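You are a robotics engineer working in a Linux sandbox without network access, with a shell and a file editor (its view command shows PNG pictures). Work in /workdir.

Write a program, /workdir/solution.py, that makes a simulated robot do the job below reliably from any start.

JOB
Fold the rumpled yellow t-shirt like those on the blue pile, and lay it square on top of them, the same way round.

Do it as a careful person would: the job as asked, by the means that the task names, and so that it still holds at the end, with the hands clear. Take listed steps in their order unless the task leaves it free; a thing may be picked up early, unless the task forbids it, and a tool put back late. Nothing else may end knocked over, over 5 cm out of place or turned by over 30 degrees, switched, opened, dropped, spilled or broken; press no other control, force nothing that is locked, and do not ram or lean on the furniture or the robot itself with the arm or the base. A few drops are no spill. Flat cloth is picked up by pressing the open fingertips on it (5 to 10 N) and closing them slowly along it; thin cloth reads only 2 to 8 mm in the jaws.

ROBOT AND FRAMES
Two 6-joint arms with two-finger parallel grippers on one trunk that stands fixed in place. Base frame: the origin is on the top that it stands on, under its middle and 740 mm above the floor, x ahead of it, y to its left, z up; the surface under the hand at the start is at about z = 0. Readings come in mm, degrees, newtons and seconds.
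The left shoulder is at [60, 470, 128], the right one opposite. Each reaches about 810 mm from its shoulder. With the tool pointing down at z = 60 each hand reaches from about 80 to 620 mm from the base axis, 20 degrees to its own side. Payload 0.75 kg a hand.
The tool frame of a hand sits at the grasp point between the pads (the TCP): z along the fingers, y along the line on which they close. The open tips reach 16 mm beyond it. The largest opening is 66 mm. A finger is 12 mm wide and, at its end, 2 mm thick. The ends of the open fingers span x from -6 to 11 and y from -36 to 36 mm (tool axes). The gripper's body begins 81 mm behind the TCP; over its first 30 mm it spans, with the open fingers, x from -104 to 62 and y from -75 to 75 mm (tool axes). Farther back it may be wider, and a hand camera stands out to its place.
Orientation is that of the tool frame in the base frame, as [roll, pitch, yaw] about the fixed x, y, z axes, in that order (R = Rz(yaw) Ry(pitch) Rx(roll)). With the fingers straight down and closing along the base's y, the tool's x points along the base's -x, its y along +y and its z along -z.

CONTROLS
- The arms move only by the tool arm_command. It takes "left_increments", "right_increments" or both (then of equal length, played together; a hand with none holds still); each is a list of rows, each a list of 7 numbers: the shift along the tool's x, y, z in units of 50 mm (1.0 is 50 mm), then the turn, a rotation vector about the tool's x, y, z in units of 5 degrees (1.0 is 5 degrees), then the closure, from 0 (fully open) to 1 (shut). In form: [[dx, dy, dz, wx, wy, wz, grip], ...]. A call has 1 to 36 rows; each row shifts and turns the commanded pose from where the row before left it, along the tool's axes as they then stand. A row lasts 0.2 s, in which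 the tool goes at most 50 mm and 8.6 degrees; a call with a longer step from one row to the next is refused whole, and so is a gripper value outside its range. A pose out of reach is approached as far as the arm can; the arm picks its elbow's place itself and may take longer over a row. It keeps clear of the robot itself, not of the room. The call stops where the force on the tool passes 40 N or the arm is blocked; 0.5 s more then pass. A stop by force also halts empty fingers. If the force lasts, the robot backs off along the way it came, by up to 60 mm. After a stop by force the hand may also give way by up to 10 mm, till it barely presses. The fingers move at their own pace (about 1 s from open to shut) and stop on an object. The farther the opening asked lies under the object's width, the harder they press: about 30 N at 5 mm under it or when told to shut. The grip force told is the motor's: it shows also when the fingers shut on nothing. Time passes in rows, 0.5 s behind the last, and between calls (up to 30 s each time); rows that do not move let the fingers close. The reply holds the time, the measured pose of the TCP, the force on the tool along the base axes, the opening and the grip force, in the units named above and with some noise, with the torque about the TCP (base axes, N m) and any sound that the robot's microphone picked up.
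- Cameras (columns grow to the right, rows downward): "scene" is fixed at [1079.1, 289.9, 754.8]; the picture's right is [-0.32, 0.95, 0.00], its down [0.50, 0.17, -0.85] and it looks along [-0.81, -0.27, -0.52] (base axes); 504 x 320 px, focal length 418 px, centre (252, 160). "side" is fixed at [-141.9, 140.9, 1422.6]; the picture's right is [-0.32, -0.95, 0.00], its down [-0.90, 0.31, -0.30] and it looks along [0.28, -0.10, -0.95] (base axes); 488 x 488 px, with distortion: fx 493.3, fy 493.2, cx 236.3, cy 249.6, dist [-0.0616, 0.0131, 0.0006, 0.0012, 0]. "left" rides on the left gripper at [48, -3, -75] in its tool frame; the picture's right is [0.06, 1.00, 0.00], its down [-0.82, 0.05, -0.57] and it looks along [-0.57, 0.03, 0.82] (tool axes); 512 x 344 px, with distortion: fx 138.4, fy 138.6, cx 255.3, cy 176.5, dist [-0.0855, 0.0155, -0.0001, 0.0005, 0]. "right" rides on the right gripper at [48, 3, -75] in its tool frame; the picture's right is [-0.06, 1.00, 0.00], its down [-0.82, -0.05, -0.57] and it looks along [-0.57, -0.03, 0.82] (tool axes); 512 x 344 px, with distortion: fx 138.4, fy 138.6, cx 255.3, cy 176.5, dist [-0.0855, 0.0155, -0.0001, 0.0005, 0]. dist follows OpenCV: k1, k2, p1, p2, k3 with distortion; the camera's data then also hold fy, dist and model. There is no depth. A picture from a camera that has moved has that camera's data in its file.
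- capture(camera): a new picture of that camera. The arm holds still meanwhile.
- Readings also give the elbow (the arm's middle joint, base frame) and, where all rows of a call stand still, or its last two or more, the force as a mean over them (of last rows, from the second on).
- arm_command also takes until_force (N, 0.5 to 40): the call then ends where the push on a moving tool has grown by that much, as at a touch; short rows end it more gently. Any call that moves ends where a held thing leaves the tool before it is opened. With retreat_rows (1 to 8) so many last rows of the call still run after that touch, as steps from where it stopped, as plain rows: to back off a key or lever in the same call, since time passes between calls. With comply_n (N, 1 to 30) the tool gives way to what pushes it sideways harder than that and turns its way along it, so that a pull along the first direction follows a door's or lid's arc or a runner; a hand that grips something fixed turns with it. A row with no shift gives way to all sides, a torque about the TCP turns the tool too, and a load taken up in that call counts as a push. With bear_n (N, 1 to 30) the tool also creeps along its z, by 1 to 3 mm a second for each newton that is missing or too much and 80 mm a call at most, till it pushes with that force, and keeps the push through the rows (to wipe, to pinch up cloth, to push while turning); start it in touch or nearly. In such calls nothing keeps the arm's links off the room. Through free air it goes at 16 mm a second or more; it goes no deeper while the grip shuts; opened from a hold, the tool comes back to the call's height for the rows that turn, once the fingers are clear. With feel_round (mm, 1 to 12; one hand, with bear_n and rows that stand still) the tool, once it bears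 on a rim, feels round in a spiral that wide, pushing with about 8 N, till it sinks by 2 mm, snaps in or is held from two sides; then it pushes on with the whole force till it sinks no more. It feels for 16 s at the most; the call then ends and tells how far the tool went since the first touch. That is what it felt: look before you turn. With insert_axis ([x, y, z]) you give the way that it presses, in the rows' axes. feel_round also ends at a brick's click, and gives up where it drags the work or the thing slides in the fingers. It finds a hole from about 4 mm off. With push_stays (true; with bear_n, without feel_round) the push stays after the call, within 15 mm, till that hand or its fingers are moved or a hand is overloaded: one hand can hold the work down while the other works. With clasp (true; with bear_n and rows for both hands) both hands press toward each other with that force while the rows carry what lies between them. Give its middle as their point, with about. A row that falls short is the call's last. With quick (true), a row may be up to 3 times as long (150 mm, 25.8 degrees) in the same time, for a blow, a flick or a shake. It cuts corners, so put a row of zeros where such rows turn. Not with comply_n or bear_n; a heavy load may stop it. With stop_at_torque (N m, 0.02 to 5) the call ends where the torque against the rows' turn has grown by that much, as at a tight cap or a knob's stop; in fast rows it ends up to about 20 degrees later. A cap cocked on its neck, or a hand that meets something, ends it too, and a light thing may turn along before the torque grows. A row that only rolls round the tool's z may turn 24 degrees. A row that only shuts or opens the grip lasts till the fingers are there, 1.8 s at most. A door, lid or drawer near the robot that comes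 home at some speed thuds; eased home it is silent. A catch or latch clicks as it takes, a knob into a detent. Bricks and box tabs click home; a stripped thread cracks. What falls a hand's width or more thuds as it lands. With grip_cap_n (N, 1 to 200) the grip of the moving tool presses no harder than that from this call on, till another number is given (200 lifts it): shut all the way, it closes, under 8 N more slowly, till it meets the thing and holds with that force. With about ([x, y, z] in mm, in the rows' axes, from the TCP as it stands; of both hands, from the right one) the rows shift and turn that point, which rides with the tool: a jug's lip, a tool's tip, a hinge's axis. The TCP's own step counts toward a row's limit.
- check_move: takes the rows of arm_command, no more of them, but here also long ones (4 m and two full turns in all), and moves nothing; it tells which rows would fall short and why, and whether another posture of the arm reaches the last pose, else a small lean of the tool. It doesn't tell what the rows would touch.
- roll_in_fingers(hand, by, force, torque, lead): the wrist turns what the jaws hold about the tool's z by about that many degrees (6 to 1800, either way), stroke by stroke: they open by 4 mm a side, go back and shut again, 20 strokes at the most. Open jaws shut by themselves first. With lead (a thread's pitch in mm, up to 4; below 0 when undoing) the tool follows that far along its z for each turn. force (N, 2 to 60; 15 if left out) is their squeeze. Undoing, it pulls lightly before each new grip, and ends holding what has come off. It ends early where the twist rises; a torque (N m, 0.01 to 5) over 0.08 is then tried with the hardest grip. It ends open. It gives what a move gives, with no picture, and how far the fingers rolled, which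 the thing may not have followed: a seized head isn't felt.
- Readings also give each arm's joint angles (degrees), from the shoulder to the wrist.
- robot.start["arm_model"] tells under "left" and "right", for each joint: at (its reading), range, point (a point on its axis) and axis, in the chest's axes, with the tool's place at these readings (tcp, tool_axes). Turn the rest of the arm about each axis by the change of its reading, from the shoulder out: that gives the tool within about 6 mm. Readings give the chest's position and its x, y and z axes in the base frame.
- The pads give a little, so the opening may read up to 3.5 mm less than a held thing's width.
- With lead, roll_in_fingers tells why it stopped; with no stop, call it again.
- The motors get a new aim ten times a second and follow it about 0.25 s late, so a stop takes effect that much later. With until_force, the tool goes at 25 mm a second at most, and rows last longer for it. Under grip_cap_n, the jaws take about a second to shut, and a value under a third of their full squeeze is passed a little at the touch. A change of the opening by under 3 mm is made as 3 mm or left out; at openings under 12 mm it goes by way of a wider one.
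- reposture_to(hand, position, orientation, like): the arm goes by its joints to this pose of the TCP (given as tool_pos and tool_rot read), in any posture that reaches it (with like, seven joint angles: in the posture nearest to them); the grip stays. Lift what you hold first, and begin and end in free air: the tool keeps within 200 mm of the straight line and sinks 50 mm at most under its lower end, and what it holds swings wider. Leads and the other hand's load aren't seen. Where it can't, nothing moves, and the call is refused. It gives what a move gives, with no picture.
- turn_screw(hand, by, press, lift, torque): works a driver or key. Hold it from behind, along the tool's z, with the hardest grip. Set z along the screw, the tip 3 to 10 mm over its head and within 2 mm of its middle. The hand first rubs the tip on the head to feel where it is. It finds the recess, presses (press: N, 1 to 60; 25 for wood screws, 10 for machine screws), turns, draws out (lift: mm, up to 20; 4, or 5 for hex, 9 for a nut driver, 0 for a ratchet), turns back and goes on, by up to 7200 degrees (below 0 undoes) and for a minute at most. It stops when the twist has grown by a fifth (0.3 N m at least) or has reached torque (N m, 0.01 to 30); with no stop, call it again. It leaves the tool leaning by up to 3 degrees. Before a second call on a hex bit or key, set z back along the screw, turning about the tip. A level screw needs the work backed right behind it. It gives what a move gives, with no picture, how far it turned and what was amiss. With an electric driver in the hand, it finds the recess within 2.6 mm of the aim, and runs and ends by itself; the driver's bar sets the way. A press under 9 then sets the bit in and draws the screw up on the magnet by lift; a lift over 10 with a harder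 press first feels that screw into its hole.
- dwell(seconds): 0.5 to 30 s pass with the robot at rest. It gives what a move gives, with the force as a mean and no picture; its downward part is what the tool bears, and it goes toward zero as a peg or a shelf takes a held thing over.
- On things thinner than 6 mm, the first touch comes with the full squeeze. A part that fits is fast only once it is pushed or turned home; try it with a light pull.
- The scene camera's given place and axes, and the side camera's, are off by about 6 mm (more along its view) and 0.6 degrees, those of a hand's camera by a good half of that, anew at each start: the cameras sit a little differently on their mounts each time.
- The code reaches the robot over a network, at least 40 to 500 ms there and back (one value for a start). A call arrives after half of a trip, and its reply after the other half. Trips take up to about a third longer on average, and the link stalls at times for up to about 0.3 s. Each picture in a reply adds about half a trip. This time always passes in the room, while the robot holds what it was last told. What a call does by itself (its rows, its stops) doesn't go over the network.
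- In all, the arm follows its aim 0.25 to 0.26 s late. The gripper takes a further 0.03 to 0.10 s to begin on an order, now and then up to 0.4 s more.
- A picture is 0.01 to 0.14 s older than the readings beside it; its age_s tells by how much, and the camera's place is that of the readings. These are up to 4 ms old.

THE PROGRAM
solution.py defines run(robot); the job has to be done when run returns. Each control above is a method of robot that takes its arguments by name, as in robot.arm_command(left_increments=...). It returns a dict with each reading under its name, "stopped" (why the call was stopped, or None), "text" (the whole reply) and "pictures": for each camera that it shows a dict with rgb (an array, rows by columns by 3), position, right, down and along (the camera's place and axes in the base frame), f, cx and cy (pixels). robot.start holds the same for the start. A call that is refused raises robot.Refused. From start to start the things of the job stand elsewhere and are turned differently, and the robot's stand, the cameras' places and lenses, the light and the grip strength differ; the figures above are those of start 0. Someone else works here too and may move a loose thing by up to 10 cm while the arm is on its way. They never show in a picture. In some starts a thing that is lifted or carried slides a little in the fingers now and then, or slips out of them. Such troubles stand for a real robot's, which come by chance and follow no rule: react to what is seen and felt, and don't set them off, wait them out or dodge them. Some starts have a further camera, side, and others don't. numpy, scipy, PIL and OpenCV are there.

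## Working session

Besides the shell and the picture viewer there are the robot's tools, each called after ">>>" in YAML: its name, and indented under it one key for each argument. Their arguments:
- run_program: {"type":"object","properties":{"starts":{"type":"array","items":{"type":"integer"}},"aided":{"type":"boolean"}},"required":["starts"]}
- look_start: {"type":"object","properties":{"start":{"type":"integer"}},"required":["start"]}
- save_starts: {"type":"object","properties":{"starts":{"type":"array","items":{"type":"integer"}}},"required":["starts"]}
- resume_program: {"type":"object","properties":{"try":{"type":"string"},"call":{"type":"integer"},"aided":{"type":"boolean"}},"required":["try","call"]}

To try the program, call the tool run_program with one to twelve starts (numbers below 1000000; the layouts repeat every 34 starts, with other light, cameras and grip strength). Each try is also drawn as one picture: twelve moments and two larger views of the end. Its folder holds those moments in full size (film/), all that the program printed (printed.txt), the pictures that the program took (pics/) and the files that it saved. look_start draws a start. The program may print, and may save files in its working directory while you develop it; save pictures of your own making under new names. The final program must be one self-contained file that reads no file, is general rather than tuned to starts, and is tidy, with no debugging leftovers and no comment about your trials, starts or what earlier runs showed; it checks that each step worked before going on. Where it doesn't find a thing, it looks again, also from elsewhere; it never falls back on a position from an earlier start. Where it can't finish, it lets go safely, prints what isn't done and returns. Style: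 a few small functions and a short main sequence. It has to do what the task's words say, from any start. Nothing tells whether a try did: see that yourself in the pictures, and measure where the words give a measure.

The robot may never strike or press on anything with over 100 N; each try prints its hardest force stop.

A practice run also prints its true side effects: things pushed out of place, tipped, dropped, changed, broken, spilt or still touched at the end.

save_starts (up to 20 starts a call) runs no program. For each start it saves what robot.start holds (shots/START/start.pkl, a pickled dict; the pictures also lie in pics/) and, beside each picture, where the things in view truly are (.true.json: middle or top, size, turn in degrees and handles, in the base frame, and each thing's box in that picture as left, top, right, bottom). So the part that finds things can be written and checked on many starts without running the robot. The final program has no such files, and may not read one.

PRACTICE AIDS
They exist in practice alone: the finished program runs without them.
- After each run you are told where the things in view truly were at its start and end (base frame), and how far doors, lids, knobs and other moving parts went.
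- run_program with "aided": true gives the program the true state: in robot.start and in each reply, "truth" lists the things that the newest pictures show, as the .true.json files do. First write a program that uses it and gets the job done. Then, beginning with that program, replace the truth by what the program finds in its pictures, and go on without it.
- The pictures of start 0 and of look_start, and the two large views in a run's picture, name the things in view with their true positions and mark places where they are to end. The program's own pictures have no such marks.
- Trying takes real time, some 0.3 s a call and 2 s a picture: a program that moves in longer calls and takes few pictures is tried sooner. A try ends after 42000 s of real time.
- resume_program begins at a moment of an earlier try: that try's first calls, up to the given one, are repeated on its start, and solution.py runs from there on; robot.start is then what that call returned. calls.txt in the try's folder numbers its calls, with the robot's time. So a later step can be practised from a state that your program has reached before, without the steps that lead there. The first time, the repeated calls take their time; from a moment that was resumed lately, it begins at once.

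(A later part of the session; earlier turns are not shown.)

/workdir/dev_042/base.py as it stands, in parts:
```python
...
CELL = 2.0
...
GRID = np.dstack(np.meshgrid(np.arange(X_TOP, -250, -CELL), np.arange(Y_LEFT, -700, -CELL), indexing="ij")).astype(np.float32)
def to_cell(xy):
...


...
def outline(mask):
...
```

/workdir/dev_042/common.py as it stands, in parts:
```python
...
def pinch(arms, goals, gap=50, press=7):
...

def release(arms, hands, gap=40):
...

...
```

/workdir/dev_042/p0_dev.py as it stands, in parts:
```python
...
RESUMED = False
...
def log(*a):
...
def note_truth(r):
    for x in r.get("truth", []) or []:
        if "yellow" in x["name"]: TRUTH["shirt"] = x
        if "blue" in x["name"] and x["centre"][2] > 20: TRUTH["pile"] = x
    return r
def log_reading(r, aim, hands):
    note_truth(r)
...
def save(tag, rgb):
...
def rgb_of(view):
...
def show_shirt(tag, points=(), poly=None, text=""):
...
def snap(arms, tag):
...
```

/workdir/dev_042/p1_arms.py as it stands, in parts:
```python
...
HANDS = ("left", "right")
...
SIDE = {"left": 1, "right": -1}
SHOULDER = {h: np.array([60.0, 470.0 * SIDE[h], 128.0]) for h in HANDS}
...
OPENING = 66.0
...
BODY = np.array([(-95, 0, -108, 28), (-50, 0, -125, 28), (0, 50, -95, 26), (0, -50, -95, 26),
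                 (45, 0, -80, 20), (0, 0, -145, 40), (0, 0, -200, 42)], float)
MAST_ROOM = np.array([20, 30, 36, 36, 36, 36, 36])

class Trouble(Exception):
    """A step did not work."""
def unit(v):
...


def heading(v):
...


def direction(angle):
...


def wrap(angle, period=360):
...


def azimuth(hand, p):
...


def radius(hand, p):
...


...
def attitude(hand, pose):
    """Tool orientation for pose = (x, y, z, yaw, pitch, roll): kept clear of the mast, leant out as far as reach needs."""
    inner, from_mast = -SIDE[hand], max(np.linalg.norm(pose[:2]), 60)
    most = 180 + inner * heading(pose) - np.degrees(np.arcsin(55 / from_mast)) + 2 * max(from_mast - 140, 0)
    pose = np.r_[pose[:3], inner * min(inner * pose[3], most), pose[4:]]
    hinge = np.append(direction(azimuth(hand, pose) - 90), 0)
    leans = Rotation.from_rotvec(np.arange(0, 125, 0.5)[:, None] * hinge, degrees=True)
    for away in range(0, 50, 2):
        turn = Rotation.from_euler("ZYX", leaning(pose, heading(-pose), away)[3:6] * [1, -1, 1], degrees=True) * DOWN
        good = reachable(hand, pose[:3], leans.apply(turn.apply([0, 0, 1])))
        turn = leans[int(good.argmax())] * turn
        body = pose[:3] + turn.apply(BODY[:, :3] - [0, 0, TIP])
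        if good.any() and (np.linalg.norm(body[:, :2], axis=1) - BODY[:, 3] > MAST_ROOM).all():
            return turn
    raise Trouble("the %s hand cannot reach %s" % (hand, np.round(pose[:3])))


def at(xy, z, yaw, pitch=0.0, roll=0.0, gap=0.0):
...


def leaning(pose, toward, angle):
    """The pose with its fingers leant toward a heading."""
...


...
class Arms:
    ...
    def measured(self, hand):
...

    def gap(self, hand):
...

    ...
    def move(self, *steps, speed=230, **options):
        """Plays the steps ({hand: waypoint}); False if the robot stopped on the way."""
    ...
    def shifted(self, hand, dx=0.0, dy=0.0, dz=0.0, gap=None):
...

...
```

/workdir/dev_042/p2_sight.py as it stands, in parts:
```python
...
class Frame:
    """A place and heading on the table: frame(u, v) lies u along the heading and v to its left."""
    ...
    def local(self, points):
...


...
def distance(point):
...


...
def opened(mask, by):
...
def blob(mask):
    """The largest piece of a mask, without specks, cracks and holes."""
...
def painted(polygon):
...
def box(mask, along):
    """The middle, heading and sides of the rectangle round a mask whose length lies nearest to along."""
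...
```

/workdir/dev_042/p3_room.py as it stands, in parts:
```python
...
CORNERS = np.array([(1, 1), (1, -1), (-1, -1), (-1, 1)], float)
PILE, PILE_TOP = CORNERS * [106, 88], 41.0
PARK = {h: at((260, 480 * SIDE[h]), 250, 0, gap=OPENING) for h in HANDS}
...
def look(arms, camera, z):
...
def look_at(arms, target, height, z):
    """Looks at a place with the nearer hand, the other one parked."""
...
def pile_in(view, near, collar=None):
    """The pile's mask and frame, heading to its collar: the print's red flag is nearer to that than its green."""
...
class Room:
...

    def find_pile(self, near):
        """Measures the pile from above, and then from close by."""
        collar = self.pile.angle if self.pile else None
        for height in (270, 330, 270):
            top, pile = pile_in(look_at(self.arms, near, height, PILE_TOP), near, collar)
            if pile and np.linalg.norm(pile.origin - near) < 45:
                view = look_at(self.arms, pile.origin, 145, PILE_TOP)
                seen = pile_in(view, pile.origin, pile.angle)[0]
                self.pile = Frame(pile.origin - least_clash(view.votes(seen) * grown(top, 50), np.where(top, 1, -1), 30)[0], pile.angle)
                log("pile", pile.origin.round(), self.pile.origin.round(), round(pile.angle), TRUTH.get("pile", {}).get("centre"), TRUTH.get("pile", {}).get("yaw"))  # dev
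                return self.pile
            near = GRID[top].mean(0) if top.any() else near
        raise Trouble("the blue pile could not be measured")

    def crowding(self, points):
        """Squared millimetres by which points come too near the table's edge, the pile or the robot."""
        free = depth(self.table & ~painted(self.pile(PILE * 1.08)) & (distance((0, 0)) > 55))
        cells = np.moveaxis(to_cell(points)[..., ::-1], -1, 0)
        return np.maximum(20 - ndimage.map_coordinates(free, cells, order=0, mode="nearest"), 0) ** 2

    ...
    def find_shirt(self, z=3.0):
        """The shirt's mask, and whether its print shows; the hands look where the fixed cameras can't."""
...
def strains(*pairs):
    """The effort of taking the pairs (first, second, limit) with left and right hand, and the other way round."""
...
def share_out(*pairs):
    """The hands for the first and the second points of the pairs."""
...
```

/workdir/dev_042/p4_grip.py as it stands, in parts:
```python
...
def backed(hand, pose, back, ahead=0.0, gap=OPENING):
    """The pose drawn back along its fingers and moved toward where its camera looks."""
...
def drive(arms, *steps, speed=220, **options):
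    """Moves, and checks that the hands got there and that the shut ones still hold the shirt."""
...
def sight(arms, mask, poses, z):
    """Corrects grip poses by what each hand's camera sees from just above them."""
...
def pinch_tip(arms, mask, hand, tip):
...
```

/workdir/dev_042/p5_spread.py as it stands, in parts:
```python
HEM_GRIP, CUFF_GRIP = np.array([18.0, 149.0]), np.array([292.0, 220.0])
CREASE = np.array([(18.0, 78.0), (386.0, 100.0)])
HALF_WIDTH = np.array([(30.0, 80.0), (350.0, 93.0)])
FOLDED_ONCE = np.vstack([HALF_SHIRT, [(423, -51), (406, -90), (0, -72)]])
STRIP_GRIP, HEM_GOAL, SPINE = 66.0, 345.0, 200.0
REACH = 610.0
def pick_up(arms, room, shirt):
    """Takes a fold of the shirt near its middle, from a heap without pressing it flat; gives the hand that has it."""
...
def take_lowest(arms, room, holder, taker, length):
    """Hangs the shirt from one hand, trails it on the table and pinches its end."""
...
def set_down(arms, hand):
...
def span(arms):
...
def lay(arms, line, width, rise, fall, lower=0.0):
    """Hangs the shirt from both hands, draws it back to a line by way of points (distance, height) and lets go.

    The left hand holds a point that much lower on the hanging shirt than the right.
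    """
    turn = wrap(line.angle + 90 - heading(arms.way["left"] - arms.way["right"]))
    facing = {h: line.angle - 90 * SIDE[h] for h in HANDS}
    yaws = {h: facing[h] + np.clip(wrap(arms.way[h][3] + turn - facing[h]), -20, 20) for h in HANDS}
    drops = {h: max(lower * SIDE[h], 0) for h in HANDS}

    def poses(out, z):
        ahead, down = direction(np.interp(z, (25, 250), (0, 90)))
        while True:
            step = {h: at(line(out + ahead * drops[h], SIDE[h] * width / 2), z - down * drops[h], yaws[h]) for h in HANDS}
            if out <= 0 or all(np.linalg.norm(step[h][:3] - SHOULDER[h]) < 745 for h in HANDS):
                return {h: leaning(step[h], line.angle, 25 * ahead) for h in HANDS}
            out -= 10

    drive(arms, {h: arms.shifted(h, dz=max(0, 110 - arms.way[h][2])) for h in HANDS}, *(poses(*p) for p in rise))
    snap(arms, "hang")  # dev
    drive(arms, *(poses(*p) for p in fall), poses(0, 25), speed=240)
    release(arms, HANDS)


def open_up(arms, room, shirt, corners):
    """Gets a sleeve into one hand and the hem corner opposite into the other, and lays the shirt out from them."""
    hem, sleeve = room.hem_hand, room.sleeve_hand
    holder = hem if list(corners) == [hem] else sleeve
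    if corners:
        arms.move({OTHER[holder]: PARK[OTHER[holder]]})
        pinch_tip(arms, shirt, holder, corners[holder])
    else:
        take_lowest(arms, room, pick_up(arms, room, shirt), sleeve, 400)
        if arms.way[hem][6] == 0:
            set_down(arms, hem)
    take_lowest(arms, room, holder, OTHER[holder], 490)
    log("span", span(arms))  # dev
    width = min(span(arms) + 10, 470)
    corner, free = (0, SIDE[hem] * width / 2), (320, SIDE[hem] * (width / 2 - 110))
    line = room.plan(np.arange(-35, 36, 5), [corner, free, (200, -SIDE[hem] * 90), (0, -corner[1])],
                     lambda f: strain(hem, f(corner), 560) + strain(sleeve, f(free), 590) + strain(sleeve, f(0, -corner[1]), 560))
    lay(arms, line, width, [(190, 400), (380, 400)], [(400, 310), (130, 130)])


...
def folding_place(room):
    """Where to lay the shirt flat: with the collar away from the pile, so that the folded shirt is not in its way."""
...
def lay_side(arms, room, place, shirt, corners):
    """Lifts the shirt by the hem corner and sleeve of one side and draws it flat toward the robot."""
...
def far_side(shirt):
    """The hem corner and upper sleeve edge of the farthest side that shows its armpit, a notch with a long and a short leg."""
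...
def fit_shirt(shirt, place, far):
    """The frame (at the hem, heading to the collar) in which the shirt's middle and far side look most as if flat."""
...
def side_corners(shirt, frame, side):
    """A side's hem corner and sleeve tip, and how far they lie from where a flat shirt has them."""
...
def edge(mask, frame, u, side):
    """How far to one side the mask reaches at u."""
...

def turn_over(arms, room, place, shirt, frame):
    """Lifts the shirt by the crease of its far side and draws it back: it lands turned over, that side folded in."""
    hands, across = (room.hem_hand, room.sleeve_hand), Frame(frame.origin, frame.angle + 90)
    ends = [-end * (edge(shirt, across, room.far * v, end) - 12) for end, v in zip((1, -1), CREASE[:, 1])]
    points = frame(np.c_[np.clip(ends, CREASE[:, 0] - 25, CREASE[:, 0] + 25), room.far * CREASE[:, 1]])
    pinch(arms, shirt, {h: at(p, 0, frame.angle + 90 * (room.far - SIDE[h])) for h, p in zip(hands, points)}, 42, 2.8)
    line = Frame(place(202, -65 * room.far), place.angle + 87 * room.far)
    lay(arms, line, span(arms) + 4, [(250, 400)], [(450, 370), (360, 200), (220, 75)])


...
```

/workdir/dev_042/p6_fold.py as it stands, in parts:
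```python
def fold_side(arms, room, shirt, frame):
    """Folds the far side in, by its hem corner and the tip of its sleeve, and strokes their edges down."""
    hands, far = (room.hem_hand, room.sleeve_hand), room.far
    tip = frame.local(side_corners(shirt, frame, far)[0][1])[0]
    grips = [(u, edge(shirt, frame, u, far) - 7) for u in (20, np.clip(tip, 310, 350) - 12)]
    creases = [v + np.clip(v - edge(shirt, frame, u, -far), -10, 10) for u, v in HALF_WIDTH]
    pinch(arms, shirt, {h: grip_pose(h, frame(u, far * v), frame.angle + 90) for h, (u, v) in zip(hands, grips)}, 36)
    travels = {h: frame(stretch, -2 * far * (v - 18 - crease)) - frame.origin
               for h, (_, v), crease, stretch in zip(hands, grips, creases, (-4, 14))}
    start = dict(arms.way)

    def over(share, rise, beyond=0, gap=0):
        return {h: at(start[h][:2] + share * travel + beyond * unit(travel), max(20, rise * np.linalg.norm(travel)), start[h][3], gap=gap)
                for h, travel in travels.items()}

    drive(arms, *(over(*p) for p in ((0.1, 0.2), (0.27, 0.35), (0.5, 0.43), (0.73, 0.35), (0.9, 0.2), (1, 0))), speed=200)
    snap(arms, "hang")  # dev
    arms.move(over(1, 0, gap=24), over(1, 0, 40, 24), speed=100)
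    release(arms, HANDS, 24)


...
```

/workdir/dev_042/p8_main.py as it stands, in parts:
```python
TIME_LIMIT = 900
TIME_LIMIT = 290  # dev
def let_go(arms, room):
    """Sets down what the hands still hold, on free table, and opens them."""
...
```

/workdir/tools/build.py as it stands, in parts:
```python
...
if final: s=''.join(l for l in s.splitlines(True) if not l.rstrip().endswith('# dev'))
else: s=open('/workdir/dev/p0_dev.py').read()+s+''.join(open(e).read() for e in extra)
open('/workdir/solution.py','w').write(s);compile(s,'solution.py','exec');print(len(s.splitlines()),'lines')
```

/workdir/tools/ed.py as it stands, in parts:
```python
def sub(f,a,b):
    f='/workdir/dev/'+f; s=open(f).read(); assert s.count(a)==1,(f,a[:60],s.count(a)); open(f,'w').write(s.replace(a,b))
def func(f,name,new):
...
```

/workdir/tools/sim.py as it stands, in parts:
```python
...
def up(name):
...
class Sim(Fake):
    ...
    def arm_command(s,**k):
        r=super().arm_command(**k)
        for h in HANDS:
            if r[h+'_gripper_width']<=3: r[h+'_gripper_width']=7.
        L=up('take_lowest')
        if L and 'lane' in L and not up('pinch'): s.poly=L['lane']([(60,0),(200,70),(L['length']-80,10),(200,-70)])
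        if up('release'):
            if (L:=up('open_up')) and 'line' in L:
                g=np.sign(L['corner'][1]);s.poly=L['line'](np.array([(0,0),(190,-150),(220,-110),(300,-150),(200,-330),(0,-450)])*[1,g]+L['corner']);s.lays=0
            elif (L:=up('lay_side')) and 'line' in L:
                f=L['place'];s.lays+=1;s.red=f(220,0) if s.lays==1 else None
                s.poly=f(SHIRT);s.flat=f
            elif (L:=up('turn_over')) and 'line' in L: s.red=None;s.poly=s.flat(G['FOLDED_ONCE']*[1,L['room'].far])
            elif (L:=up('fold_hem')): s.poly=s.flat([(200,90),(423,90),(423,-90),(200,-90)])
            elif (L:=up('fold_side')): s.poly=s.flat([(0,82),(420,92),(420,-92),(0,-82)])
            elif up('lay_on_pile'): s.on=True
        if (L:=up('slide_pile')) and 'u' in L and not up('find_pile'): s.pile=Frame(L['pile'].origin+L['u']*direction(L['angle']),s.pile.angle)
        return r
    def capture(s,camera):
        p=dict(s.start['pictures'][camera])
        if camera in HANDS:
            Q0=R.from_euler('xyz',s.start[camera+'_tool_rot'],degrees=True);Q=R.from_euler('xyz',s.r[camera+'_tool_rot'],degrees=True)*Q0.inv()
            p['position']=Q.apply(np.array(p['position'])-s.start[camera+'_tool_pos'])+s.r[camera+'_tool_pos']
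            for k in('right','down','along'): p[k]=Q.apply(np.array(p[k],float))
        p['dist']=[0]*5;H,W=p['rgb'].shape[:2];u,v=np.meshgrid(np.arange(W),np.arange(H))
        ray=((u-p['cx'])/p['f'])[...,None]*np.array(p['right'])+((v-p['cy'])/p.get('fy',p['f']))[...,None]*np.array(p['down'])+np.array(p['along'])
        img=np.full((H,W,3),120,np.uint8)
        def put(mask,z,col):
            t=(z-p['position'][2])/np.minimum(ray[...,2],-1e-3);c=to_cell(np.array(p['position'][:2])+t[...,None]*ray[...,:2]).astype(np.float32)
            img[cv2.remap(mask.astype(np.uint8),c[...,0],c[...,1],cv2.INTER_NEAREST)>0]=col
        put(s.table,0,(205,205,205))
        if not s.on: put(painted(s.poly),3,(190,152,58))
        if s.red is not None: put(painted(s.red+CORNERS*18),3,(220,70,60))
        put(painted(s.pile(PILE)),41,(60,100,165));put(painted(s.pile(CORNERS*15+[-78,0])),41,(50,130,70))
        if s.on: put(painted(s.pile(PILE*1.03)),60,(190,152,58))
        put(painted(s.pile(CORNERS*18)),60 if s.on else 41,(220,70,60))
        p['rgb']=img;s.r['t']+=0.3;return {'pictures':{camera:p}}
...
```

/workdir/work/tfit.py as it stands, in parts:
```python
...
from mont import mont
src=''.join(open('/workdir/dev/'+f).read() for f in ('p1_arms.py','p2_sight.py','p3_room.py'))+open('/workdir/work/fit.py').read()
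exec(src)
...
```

View /workdir/view/a.png

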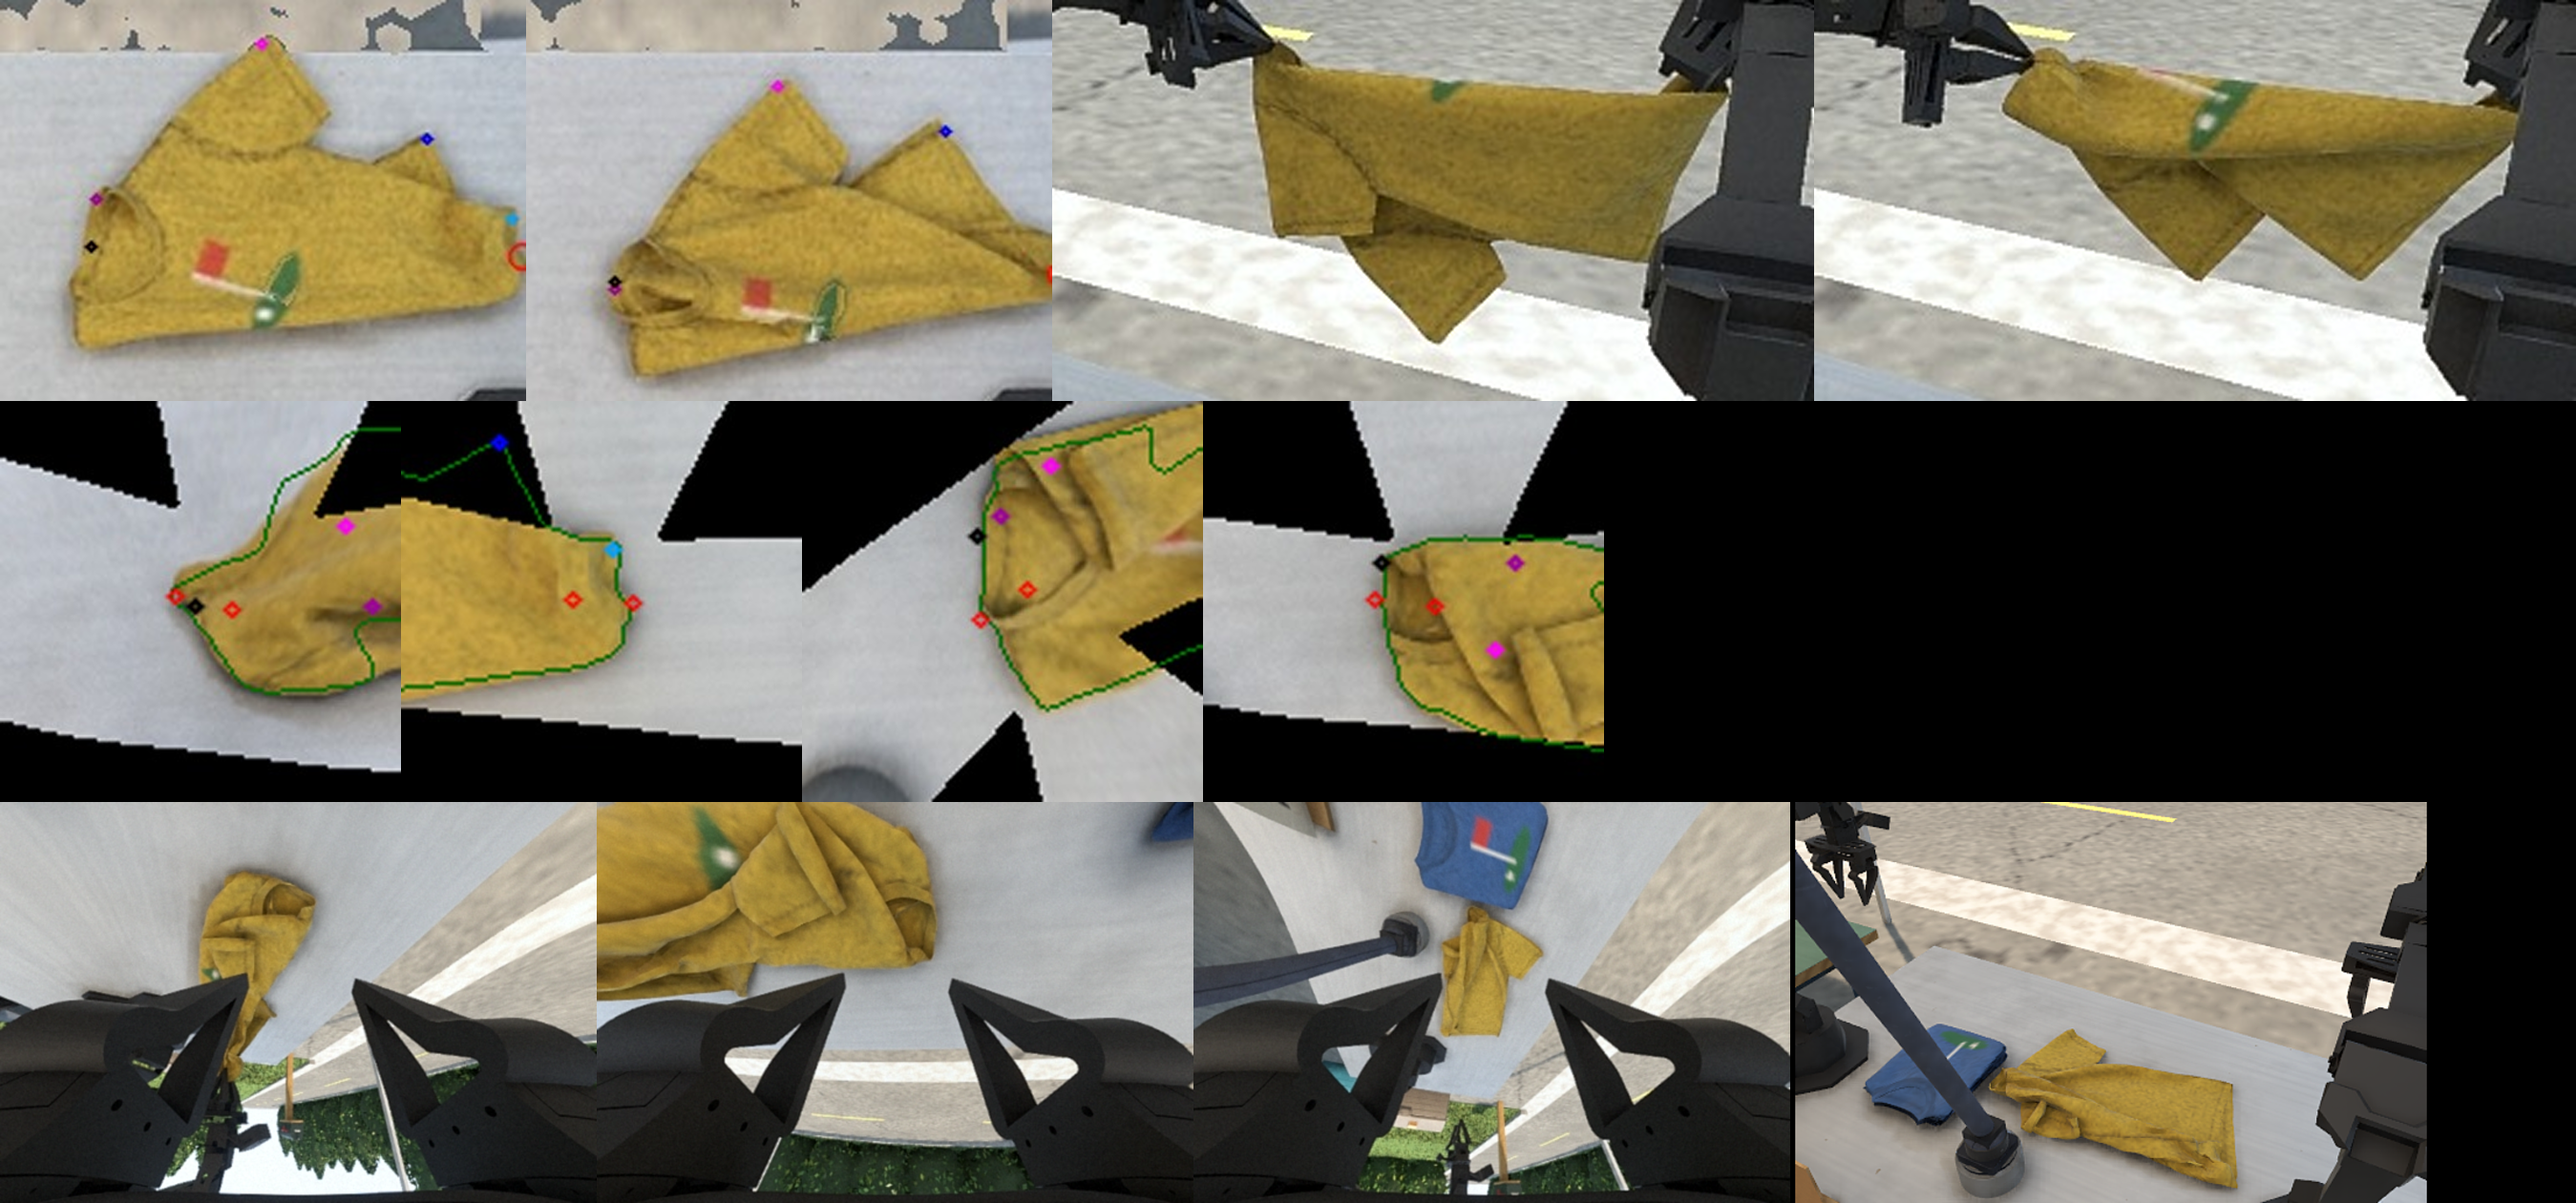

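```bash
cd /workdir && cat tools/ed.py && python - <<'E'
import sys;sys.path.insert(0,'tools')
from ed import *
import os;os.chdir('/workdir')
def S(f,a,b):
    p='/workdir/dev/'+f;s=open(p).read();assert s.count(a)==1,(f,a,s.count(a));open(p,'w').write(s.replace(a,b))
# own base clearance
S('p1_arms.py','''kept clear of the mast, leant out as far as reach needs."""''','''clear of mast and arm base, leant out as reach needs."""''')
S('p1_arms.py','''    for away in range(0, 50, 2):
        turn = Rotation.from_euler("ZYX", leaning(pose, heading(-pose), away)''','''    post, room = (SHOULDER[hand][:2], BASE_ROOM) if pose[1] * SIDE[hand] > 210 else (np.zeros(2), MAST_ROOM)
    for away in range(0, 50, 2):
        turn = Rotation.from_euler("ZYX", leaning(pose, heading(post - pose[:2]), away)''')
S('p1_arms.py','(np.linalg.norm(body[:, :2], axis=1) - BODY[:, 3] > MAST_ROOM).all()','(np.linalg.norm(body[:, :2] - post, axis=1) - BODY[:, 3] > room).all()')
S('p1_arms.py','MAST_ROOM = np.array([20, 30, 36, 36, 36, 36, 36])','MAST_ROOM, BASE_ROOM = np.array([20, 30, 36, 36, 36, 36, 36]), 98')
# pile measure
S('p3_room.py','PILE, PILE_TOP = CORNERS * [106, 88], 41.0','PILE, PILE_TOP, FLAG = CORNERS * [106, 88], 41.0, (-3, -20)')
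s=open('dev/p3_room.py').read();i,j=s.index('    def find_pile'),s.index('    def crowding')
open('dev/p3_room.py','w').write(s[:i]+'''    def find_pile(self, near):
        """Measures the pile from above."""
        collar = self.pile.angle if self.pile else None
        for height in (290, 330, 290):
            top, pile = pile_in(look_at(self.arms, near, height, PILE_TOP), near, collar)
            if pile and np.linalg.norm(pile.origin - near) < 35:
                log("pile", pile.origin.round(), round(pile.angle), TRUTH.get("pile", {}).get("centre"), TRUTH.get("pile", {}).get("yaw"), TRUTH.get("lower"))  # dev
                self.pile = pile
                return pile
            near = GRID[top].mean(0) if top.any() else near
        raise Trouble("the blue pile could not be measured")

'''+s[j:])
S('p0_dev.py','''    return r
def log_reading''','''        if "blue" in x["name"] and x["centre"][2] < 20: TRUTH["lower"] = x["centre"][:2] + [x["yaw"]]
    return r
def log_reading''')
# spread
S('p5_spread.py','CREASE = np.array([(18.0, 78.0), (386.0, 100.0)])','CREASE = np.array([(24.0, 79.0), (384.0, 97.0)])')
S('p5_spread.py','HALF_WIDTH = np.array([(30.0, 80.0), (350.0, 93.0)])','HALF_WIDTH = np.array([(30.0, 79.0), (350.0, 87.0)])')
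S('p5_spread.py','66.0, 345.0, 200.0','66.0, 342.0, 200.0')
S('p5_spread.py','''    snap(arms, "hang")  # dev
''','')
s=open('dev/p5_spread.py').read();i,j=s.index('def open_up'),s.index('    log("span"')
s=s[:i]+'''def open_up(arms, room, shirt, cuff):
    """Gets a sleeve into one hand and the hem corner opposite into the other, and lays the shirt out from them."""
    hem, sleeve = room.hem_hand, room.sleeve_hand
    if cuff is None:
        take_lowest(arms, room, pick_up(arms, room, shirt), sleeve, 400)
        if arms.way[hem][6] == 0:
            set_down(arms, hem)
    else:
        arms.move({hem: PARK[hem]})
        pinch_tip(arms, shirt, sleeve, cuff)
    take_lowest(arms, room, sleeve, hem, 490)
'''+s[j:]
i=s.index('def turn_over')
s=s[:i]+'''def turn_over(arms, room, place, shirt, frame, crease):
    """Lifts the shirt by the crease of its far side and draws it back: it lands turned over, that side folded in."""
    hands, across = (room.hem_hand, room.sleeve_hand), Frame(frame.origin, frame.angle + 90)
    ends = [-end * (edge(shirt, across, room.far * v, end) - inset) for end, v, inset in zip((1, -1), crease, (21, 13))]
    points = frame(np.c_[np.clip(ends, CREASE[:, 0] - 25, CREASE[:, 0] + 25), room.far * crease])
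    pinch(arms, shirt, {h: at(p, 0, frame.angle + 90 * (room.far - SIDE[h])) for h, p in zip(hands, points)}, 42, 2.8)
    line = Frame(place(205, -65 * room.far), place.angle + 87 * room.far)
    lay(arms, line, span(arms) + 4, [(250, 400)], [(450, 370), (360, 200), (220, 75)])


def fold_near_side(arms, room, place, crease):
    """Turns the spread shirt over till it lies smooth and face down with one side folded; gives its mask, and its frame if so.

    The crease (its distance from the middle at hem and shoulder) is corrected by how each fold comes out.
    """
    face_up = True
    for turns in range(7):
        shirt, printed = room.find_shirt()
        frame, likeness = fit_shirt(shirt, place, room.far)
        face_up, off = printed or not face_up, side_corners(shirt, frame, room.far)[1]
        log("state", round(likeness, 3), "up" if face_up else "down", round(off), turns, frame.origin.round(), wrap(frame.angle))  # dev
        show_shirt("state", list(frame(CREASE * [1, room.far])), frame(FOLDED_ONCE * [1, room.far]), "%.2f %s %d n%d" % (likeness, "up" if face_up else "down", off, turns))  # dev
        if likeness < 0.89 or off > 85:
            break
        if turns and likeness > 0.94 and off < 45:
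            short = np.array([v - edge(shirt, frame, u, -room.far) for u, v in HALF_WIDTH])
            log("crease", crease.round(), (HALF_WIDTH[:, 1] - short).round())  # dev
            if not face_up and (np.abs(short) < np.array([17, 11]) + turns).all():
                return shirt, frame
            crease[:] = CREASE[:, 1] + np.clip(crease + 0.7 * short - CREASE[:, 1], -18, 18)
        if turns < 6:
            turn_over(arms, room, place, shirt, frame, crease)
    return shirt, None


def spread_out(arms, room):
    """Works on the shirt till it lies face down at the folding place, flat but for its folded near side."""
    place, shirt = folding_place(room), room.find_shirt()[0]
    crease, lays, cuff = CREASE[:, 1].copy(), 0, None
    if RESUMED:  # dev
        return shirt, fit_shirt(shirt, place, room.far)[0]  # dev
    while arms.reading["t"] < TIME_LIMIT:
        side = zip((room.hem_hand, room.sleeve_hand), far_side(shirt) if shirt.sum() * CELL ** 2 > 55000 else ())
        corners = {h: c for h, c in side if radius(h, c) < REACH + 20}
        log("state", "side", "", len(corners), round(shirt.sum() * CELL ** 2 / 1000))  # dev
        show_shirt("state", list(corners.values()))  # dev
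        if len(corners) == 2 and (corners["left"] - corners["right"])[1] > 0 and lays < 3:
            lay_side(arms, room, place, shirt, corners)
            shirt, frame = fold_near_side(arms, room, place, crease)
            if frame:
                return shirt, frame
            lays += 1
        else:
            cuff = corners.get(room.sleeve_hand) if cuff is None else None
            open_up(arms, room, shirt, cuff)
            shirt, lays = room.find_shirt()[0], 0
    raise Trouble("the shirt could not be laid flat in time")
'''
open('dev/p5_spread.py','w').write(s)
# folds
S('p6_fold.py','np.clip(v - edge(shirt, frame, u, -far), -10, 10)','np.clip(v - edge(shirt, frame, u, -far), -7, 7)')
S('p6_fold.py','''(v - 18 - crease)) - frame.origin
               for h, (_, v), crease, stretch in zip(hands, grips, creases, (-4, 14))}''','''(v - gathered - crease)) - frame.origin
               for h, (_, v), crease, stretch, gathered in zip(hands, grips, creases, (-4, 14), (16, 7))}''')
s=open('dev/p6_fold.py').read().replace('''    snap(arms, "hang")  # dev
''','');open('dev/p6_fold.py','w').write(s)
S('p6_fold.py','''    start = dict(arms.way)
    drive(arms, *({h: leaning(at((1 - share) * start[h][:2] + share * goal, z, start[h][3]), toward[h], 10) for h, goal in zip(hands, goals)}''','''    start, travels = dict(arms.way), dict(zip(hands, np.subtract(goals, corners)))
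    drive(arms, *({h: leaning(at(start[h][:2] + share * travels[h], z, start[h][3]), toward[h], 10) for h in HANDS}''')
open('dev/p7_stack.py','w').write('''

def pushing_frame(pile, goal):
    """The place at the pile's edge, heading into it, from which a push through its middle takes it to a goal."""
    way = unit(pile.local(goal))
    return Frame(pile(-way / np.max(np.abs(way) / (PILE[0] + 11))), pile.angle + 90 * round(heading(way) / 90))


def push_pile(arms, pile, goal, lean):
    """One push, with two fingertips against the lowest shirt."""
    push, way = pushing_frame(pile, goal), goal - pile.origin
    hand = min(HANDS, key=lambda h: radius(h, push.origin + way / 2))
    ahead = azimuth(hand, push.origin + way / 2)
    yaw = ahead + wrap(push.angle - ahead, 180)

    def behind(back, z, share=0):
        return {hand: leaning(at(push(-back, 0) + share * way, z, yaw, gap=OPENING), push.angle, lean)}

    drive(arms, {**PARK, **behind(45, 200)}, behind(45, 115))
    if arms.move(behind(45, 45), behind(32, 10), speed=70) and arms.measured(hand)[0][2] < 42:
        for share in np.linspace(0, 1, int(np.linalg.norm(way) / 110) + 2):
            if not arms.move(behind(0, 10, share), speed=90):
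                break
    back = -30 * push.axes[0]
    arms.move({hand: arms.shifted(hand, *back, 12)}, {hand: arms.shifted(hand, *back, 125)}, speed=120)


def slide_pile(arms, room, goal, lean):
    """Slides the pile to a goal, pushing from one side only."""
    side = pushing_frame(room.pile, goal).angle if np.linalg.norm(goal - room.pile.origin) > 30 else None
    for _ in range(3):
        if side is None or (goal - room.pile.origin) @ direction(side) < 28 or abs(wrap(pushing_frame(room.pile, goal).angle - side)) > 45:
            break
        push_pile(arms, room.pile, goal, lean)
        room.find_pile(goal)
    if np.linalg.norm(goal - room.pile.origin) > 50:
        raise Trouble("the pile could not be slid into place")


def laying_place(room, packet):
    """A place, clear of the folded shirt, to which one push takes the pile and at which both hands can lay that on it."""
    ways = np.array([step * direction(side + slant) for step in range(0, 381, 10) for side in range(0, 360, 90) for slant in range(-18, 19, 6)])
    places = Frame(room.pile(ways), room.pile.angle)
    effort = np.minimum(*strains(*((places(u, 72), places(u, -72), limit) for u, limit in ((-150, 650), (150, 690)))))
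    for corner in PILE:
        effort += np.maximum(130 - np.linalg.norm(places(corner), axis=1), 0) ** 2
        effort += 9 * np.maximum(150 - np.abs(packet.local(places(corner))).max(1), 0) ** 2
    return places.origin[np.argmin(0.1 * effort + np.abs(ways).sum(1))]


def folded_shirt(arms, near, z):
    """The mask, frame and size of the folded shirt near a frame, seen from above."""
    middle = near.origin
    for _ in range(3):
        view = look_at(arms, middle, 290, z)
        mask = blob(view.yellow & (view.sharpness > 0) & (distance(middle) < 300))
        if not mask.any():
            break
        frame, size = box(mask, near.angle)
        LAST[:] = [rgb_of(view), mask]; VIEW[:] = [view]  # dev
        if np.linalg.norm(frame.origin - middle) < 35:
            return mask, frame, size, GRID[view.red & mask]
        middle = frame.origin
    raise Trouble("the folded shirt was not found")


def hand_error(arms, room, hand, yaw):
    """How far from its noted place this hand, turned so, finds the flag printed on the pile."""
    flag = room.pile(FLAG)
    for _ in range(3):
        pose = at(flag, PILE_TOP, yaw)
        drive(arms, {**PARK, hand: backed(hand, pose, 150, 18)}, {hand: backed(hand, pose, 70, 18)})
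        view = look(arms, hand, PILE_TOP)
        seen = GRID[opened(view.red, 3) & (view.sharpness > 0) & (distance(flag) < 75)]
        if len(seen) < 40:
            break
        flag = seen.mean(0)
        log("flag", hand, (flag - room.pile(FLAG)).round(), len(seen))  # dev
        if np.linalg.norm(flag - pose[:2]) < 15:
            return flag - room.pile(FLAG)
    raise Trouble("the pile is not where it was seen")


def fold_grips(room, mask, frame, size, inset):
    """Poses that straddle the fold at both ends, such that each hand can turn on to the pile."""
    turn, poses = wrap(room.pile.angle + 180 - frame.angle), {}
    for hand, side in zip(share_out((room.pile(0, -82), room.pile(0, 82), 600)), (1, -1)):
        across = side * (edge(mask, frame, 28 - size[0] / 2, side) - 20)
        point = frame(inset - edge(mask, Frame(frame.origin, frame.angle + 90), across, 1), across)
        ahead = azimuth(hand, point) + wrap(frame.angle + 90 - azimuth(hand, point), 180)
        yaw = min(ahead + np.array([-180, 0, 180]), key=lambda y: max(abs(y - azimuth(hand, point)), abs(y + turn - azimuth(hand, room.pile.origin))))
        poses[hand] = leaning(leaning(at(point, 9, yaw), frame.angle - 90 * side, 17), frame.angle, 15)
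    return poses


def straddle(arms, mask, poses):
    """Grips the fold; whether both hands have all its layers."""
    poses = sight(arms, mask, poses, 14)
    drive(arms, {h: backed(h, poses[h], 40, gap=48) for h in HANDS}, {**{h: backed(h, poses[h], 0, gap=48) for h in HANDS}, "speed": 70})
    arms.move({**{h: arms.shifted(h) for h in HANDS}, "rows": 3}, bear_n=8)
    arms.move({**{h: arms.shifted(h, dz=-5, gap=0) for h in HANDS}, "rows": 3}, {"rows": 2})
    log("straddled", {h: arms.gap(h) for h in HANDS})  # dev
    return min(arms.gap(h) for h in HANDS) > 4.5


def lay_on_pile(arms, room, packet, size, grips, errors):
    """Lifts the folded shirt by its fold and lays it on the pile, turned over so that the collar shows."""
    turn, start = wrap(room.pile.angle + 180 - packet.angle), dict(arms.way)

    def held(point, z, share, lean=0):
        frame, poses = Frame(point, packet.angle + share * turn), {}
        for h in HANDS:
            across = packet.local(grips[h][:2])[1]
            place = frame(0, 1.05 * across) + (1 - share) * (start[h] - grips[h])[:2] + share * errors[h]
            pose = leaning(at(place, z, grips[h][3] + share * turn), frame.angle - 90 * np.sign(across), 17)
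            poses[h] = leaning(pose, room.pile.angle, lean)
        return poses

    end, length = 19 - size[0] / 2, size[0] - 12
    lifted, over = packet(92 - size[0] / 2, 0), room.pile(end + length + 40, 0)
    drive(arms, held(packet(32 - size[0] / 2, 0), 80, 0), held(lifted, 180, 0), held(lifted, 285, 0), speed=170)
    drive(arms, *(held(lifted + share * (over - lifted), 285, share) for share in np.linspace(0.1, 1, 10)), speed=150)
    path = length * np.array([(1.19, 0.85), (1.1, 0.74), (0.6, 0.55), (0.22, 0.28), (0, 0.1)])
    drive(arms, *(held(room.pile(end + u, 0), PILE_TOP + z, 1, max(35 - 0.2 * u, 0)) for u, z in path), speed=130)
    release(arms, HANDS, 36)


def carry_to_pile(arms, room, packet):
    errors = None
    for inset in (12, 16, 20):
        mask, packet, size, _ = folded_shirt(arms, packet, 16)
        show_laid("packet", VIEW[0], packet)  # dev
        log("packet", size.round(), packet.origin.round(), packet.angle)  # dev
        if not (180 < size[0] < 250 and 150 < size[1] < 220):
            raise Trouble("the shirt did not stay folded")
        grips, turn = fold_grips(room, mask, packet, size, inset), wrap(room.pile.angle + 180 - packet.angle)
        errors = errors or {h: hand_error(arms, room, h, grips[h][3] + turn) for h in (room.sleeve_hand, room.hem_hand)}
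        if straddle(arms, mask, grips):
            return lay_on_pile(arms, room, packet, size, grips, errors)
        release(arms, HANDS)
    raise Trouble("the folded shirt could not be gripped")


def check_laid(arms, room):
    """The shirt has to lie on the pile with its front up and its edges near the pile's."""
    mask, _, _, flag = folded_shirt(arms, room.pile, PILE_TOP + 17)
    points = room.pile.local(outline(mask))
    beyond = np.array([points.max(0), -points.min(0)]) - PILE[0]
    show_laid("laid", VIEW[0], room.pile)  # dev
    log("laid", beyond.T.round().tolist(), room.pile.local(flag.mean(0)).round() if len(flag) else None, TRUTH)  # dev
    if len(flag) < 40 or max(np.abs(beyond).max(), np.abs(beyond.sum(0)).max()) > 30:
        raise Trouble("the shirt does not lie neatly on the pile")


def stack(arms, room, packet):
    """Brings the pile within reach of both hands, lays the folded shirt on it and slides it back."""
    home = room.find_pile(room.pile.origin).origin
    try:
        slide_pile(arms, room, laying_place(room, packet), 8)
        carry_to_pile(arms, room, packet)
        check_laid(arms, room)
    except Trouble:
        let_go(arms, room)
        room.find_pile(room.pile.origin)
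        raise
    finally:
        slide_pile(arms, room, home, 35)
''')
open('dev/p0_dev.py','a').write('''VIEW = [None]
def show_laid(tag, view, frame):
    uu = np.dstack(np.meshgrid(np.arange(150, -150, -1.0), np.arange(140, -140, -1.0), indexing="ij")); c = to_cell(frame.origin + uu @ frame.axes).astype(np.float32)
    im = cv2.remap(rgb_of(view), c[..., 0], c[..., 1], cv2.INTER_CUBIC); cv2.rectangle(im, (140 - 88, 150 - 106), (140 + 88, 150 + 106), (255, 0, 0), 1); save(tag, im)
''')
s=open('tools/sim.py').read()
s=s.replace('''if (L:=up('slide_pile')) and 'u' in L and not up('find_pile'): s.pile=Frame(L['pile'].origin+L['u']*direction(L['angle']),s.pile.angle)''','''if (L:=up('push_pile')) and 'share' in L: s.pile=Frame(L['pile'].origin+L['share']*L['way'],s.pile.angle)''').replace('put(painted(s.pile(CORNERS*18)),','put(painted(s.pile(CORNERS*16+[-3,-20])),')
open('tools/sim.py','w').write(s)
E
python tools/build.py && for n in 0 1 15 4 17 3 12; do python tools/sim.py $n 2>&1 | grep -v "plan\|print\|state\|span\|crease" | tr '\n' ';' | cut -c1-700; echo; done
```

```text
def sub(f,a,b):
    f='/workdir/dev/'+f; s=open(f).read(); assert s.count(a)==1,(f,a[:60],s.count(a)); open(f,'w').write(s.replace(a,b))
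def func(f,name,new):
    """replace a top-level def/class (or method if name starts with spaces)"""
    import re
    f='/workdir/dev/'+f; s=open(f).read(); ind=name[:len(name)-len(name.lstrip())]; name=name.strip()
    m=re.search(r'^%s(def|class) %s\b.*?(?=\n+(?:%s)\S|\n*\Z)'%(ind,name,'|'.join(' '*k for k in range(0,len(ind)+1,4))),s,re.S|re.M); assert m,name
    open(f,'w').write(s[:m.start()]+new.strip('\n')+s[m.end():])
1137 lines
 pile [ 414. -370.] 46 None None None; strip [420. 182.] [234.  35.] 85.03025817871094; pile [ 414. -370.] 46 None None None; pile [ 268. -155.] 46 None None None; packet [220. 178.] [239. 134.] 84.80557250976562; flag left [-0.  0.] 181; flag right [-0.  0.] 181; straddled {'left': 7.0, 'right': 7.0}; laid [[6.0, 1.0], [6.0, 5.0]] [ -3. -20.] {}; pile [ 414. -370.] 46 None None None;The shirt is folded and lies on the pile.;0 t=230;

 pile [ 485. -441.] 46 None None None; strip [421. 183.] [230.  34.] 85.03025817871094; pile [ 485. -441.] 46 None None None; pile [ 296. -159.] 46 None None None; packet [219. 178.] [239. 134.] 84.80557250976562; flag left [-1.  0.] 181; flag right [-1.  0.] 181; straddled {'left': 7.0, 'right': 7.0}; laid [[4.0, -4.0], [6.0, 5.0]] [ -3. -19.] {}; pile [ 488. -441.] 46 None None None;The shirt is folded and lies on the pile.;1 t=230;

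 pile [ 520. -476.] 46 None None None; strip [422. 182.] [230.  34.] 84.80557250976562; pile [ 521. -476.] 46 None None None; pile [ 306. -161.] 46 None None None; packet [219. 178.] [239. 134.] 84.80557250976562; flag left [-1. -3.] 181; flag right [-1. -3.] 181; straddled {'left': 7.0, 'right': 7.0}; laid [[2.0, -7.0], [2.0, 5.0]] [ -6. -21.] {}; pile [ 527. -476.] 46 None None None;The shirt is folded and lies on the pile.;15 t=233;

 pile [512. 414.] 136 None None None; strip [423. 182.] [229. -22.] -84.80557107925415; pile [513. 414.] 136 None None None; pile [285. 175.] 136 None None None; packet [219. 178.] [ 239. -123.] -85.03025913238525; flag right [-1.  1.] 181; flag left [-1.  1.] 181; straddled {'left': 7.0, 'right': 7.0}; laid [[-1.0, 4.0], [5.0, 4.0]] [ -1. -19.] {}; pile [518. 413.] 136 None None None;The shirt is folded and lies on the pile.;4 t=226;

 pile [440. 344.] 136 None None None; strip [423. 183.] [229. -22.] -84.5076756477356; pile [440. 344.] 136 None None None; pile [273. 170.] 136 None None None; packet [221. 178.] [ 239. -124.] -85.13548564910889; flag right [1. 0.] 182; flag left [1. 0.] 182; straddled {'left': 7.0, 'right': 7.0}; laid [[1.0, 4.0], [4.0, 6.0]] [ -4. -21.] {}; pile [441. 343.] 136 None None None;The shirt is folded and lies on the pile.;17 t=223;

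 pile [118. 204.] 181 None None None; strip [422. 182.] [ 225. -110.] -90.0; pile [118. 204.] 181 None None None; pile [262. 161.] 181 None None None; packet [218. 178.] [ 225. -210.] -90.0; flag right [-1.  0.] 192; flag left [-1.  0.] 192; straddled {'left': 7.0, 'right': 7.0}; laid [[7.0, 7.0], [4.0, 4.0]] [ -2. -20.] {}; pile [118. 204.] 182 None None None;The shirt is folded and lies on the pile.;3 t=222;

 pile [218. 204.] 181 None None None; merged 1 [0. 0.]; merged 1 [0. 0.]; merged 1 [0. 0.]; merged 1 [0. 0.]; merged 1 [0. 0.]; strip [421. 182.] [ 281. -110.] -95.04244995117188; pile [218. 204.] 181 None None None; pile [261.  82.] 181 None None None; packet [219. 179.] [ 273. -210.] -95.19442749023438; flag right [ 0. -1.] 192; flag left [ 0. -1.] 192; straddled {'left': 7.0, 'right': 7.0}; laid [[5.0, 7.0], [6.0, 4.0]] [ -3. -19.] {}; pile [218. 204.] 182 None None None;The shirt is folded and lies on the pile.;12 t=224;
```

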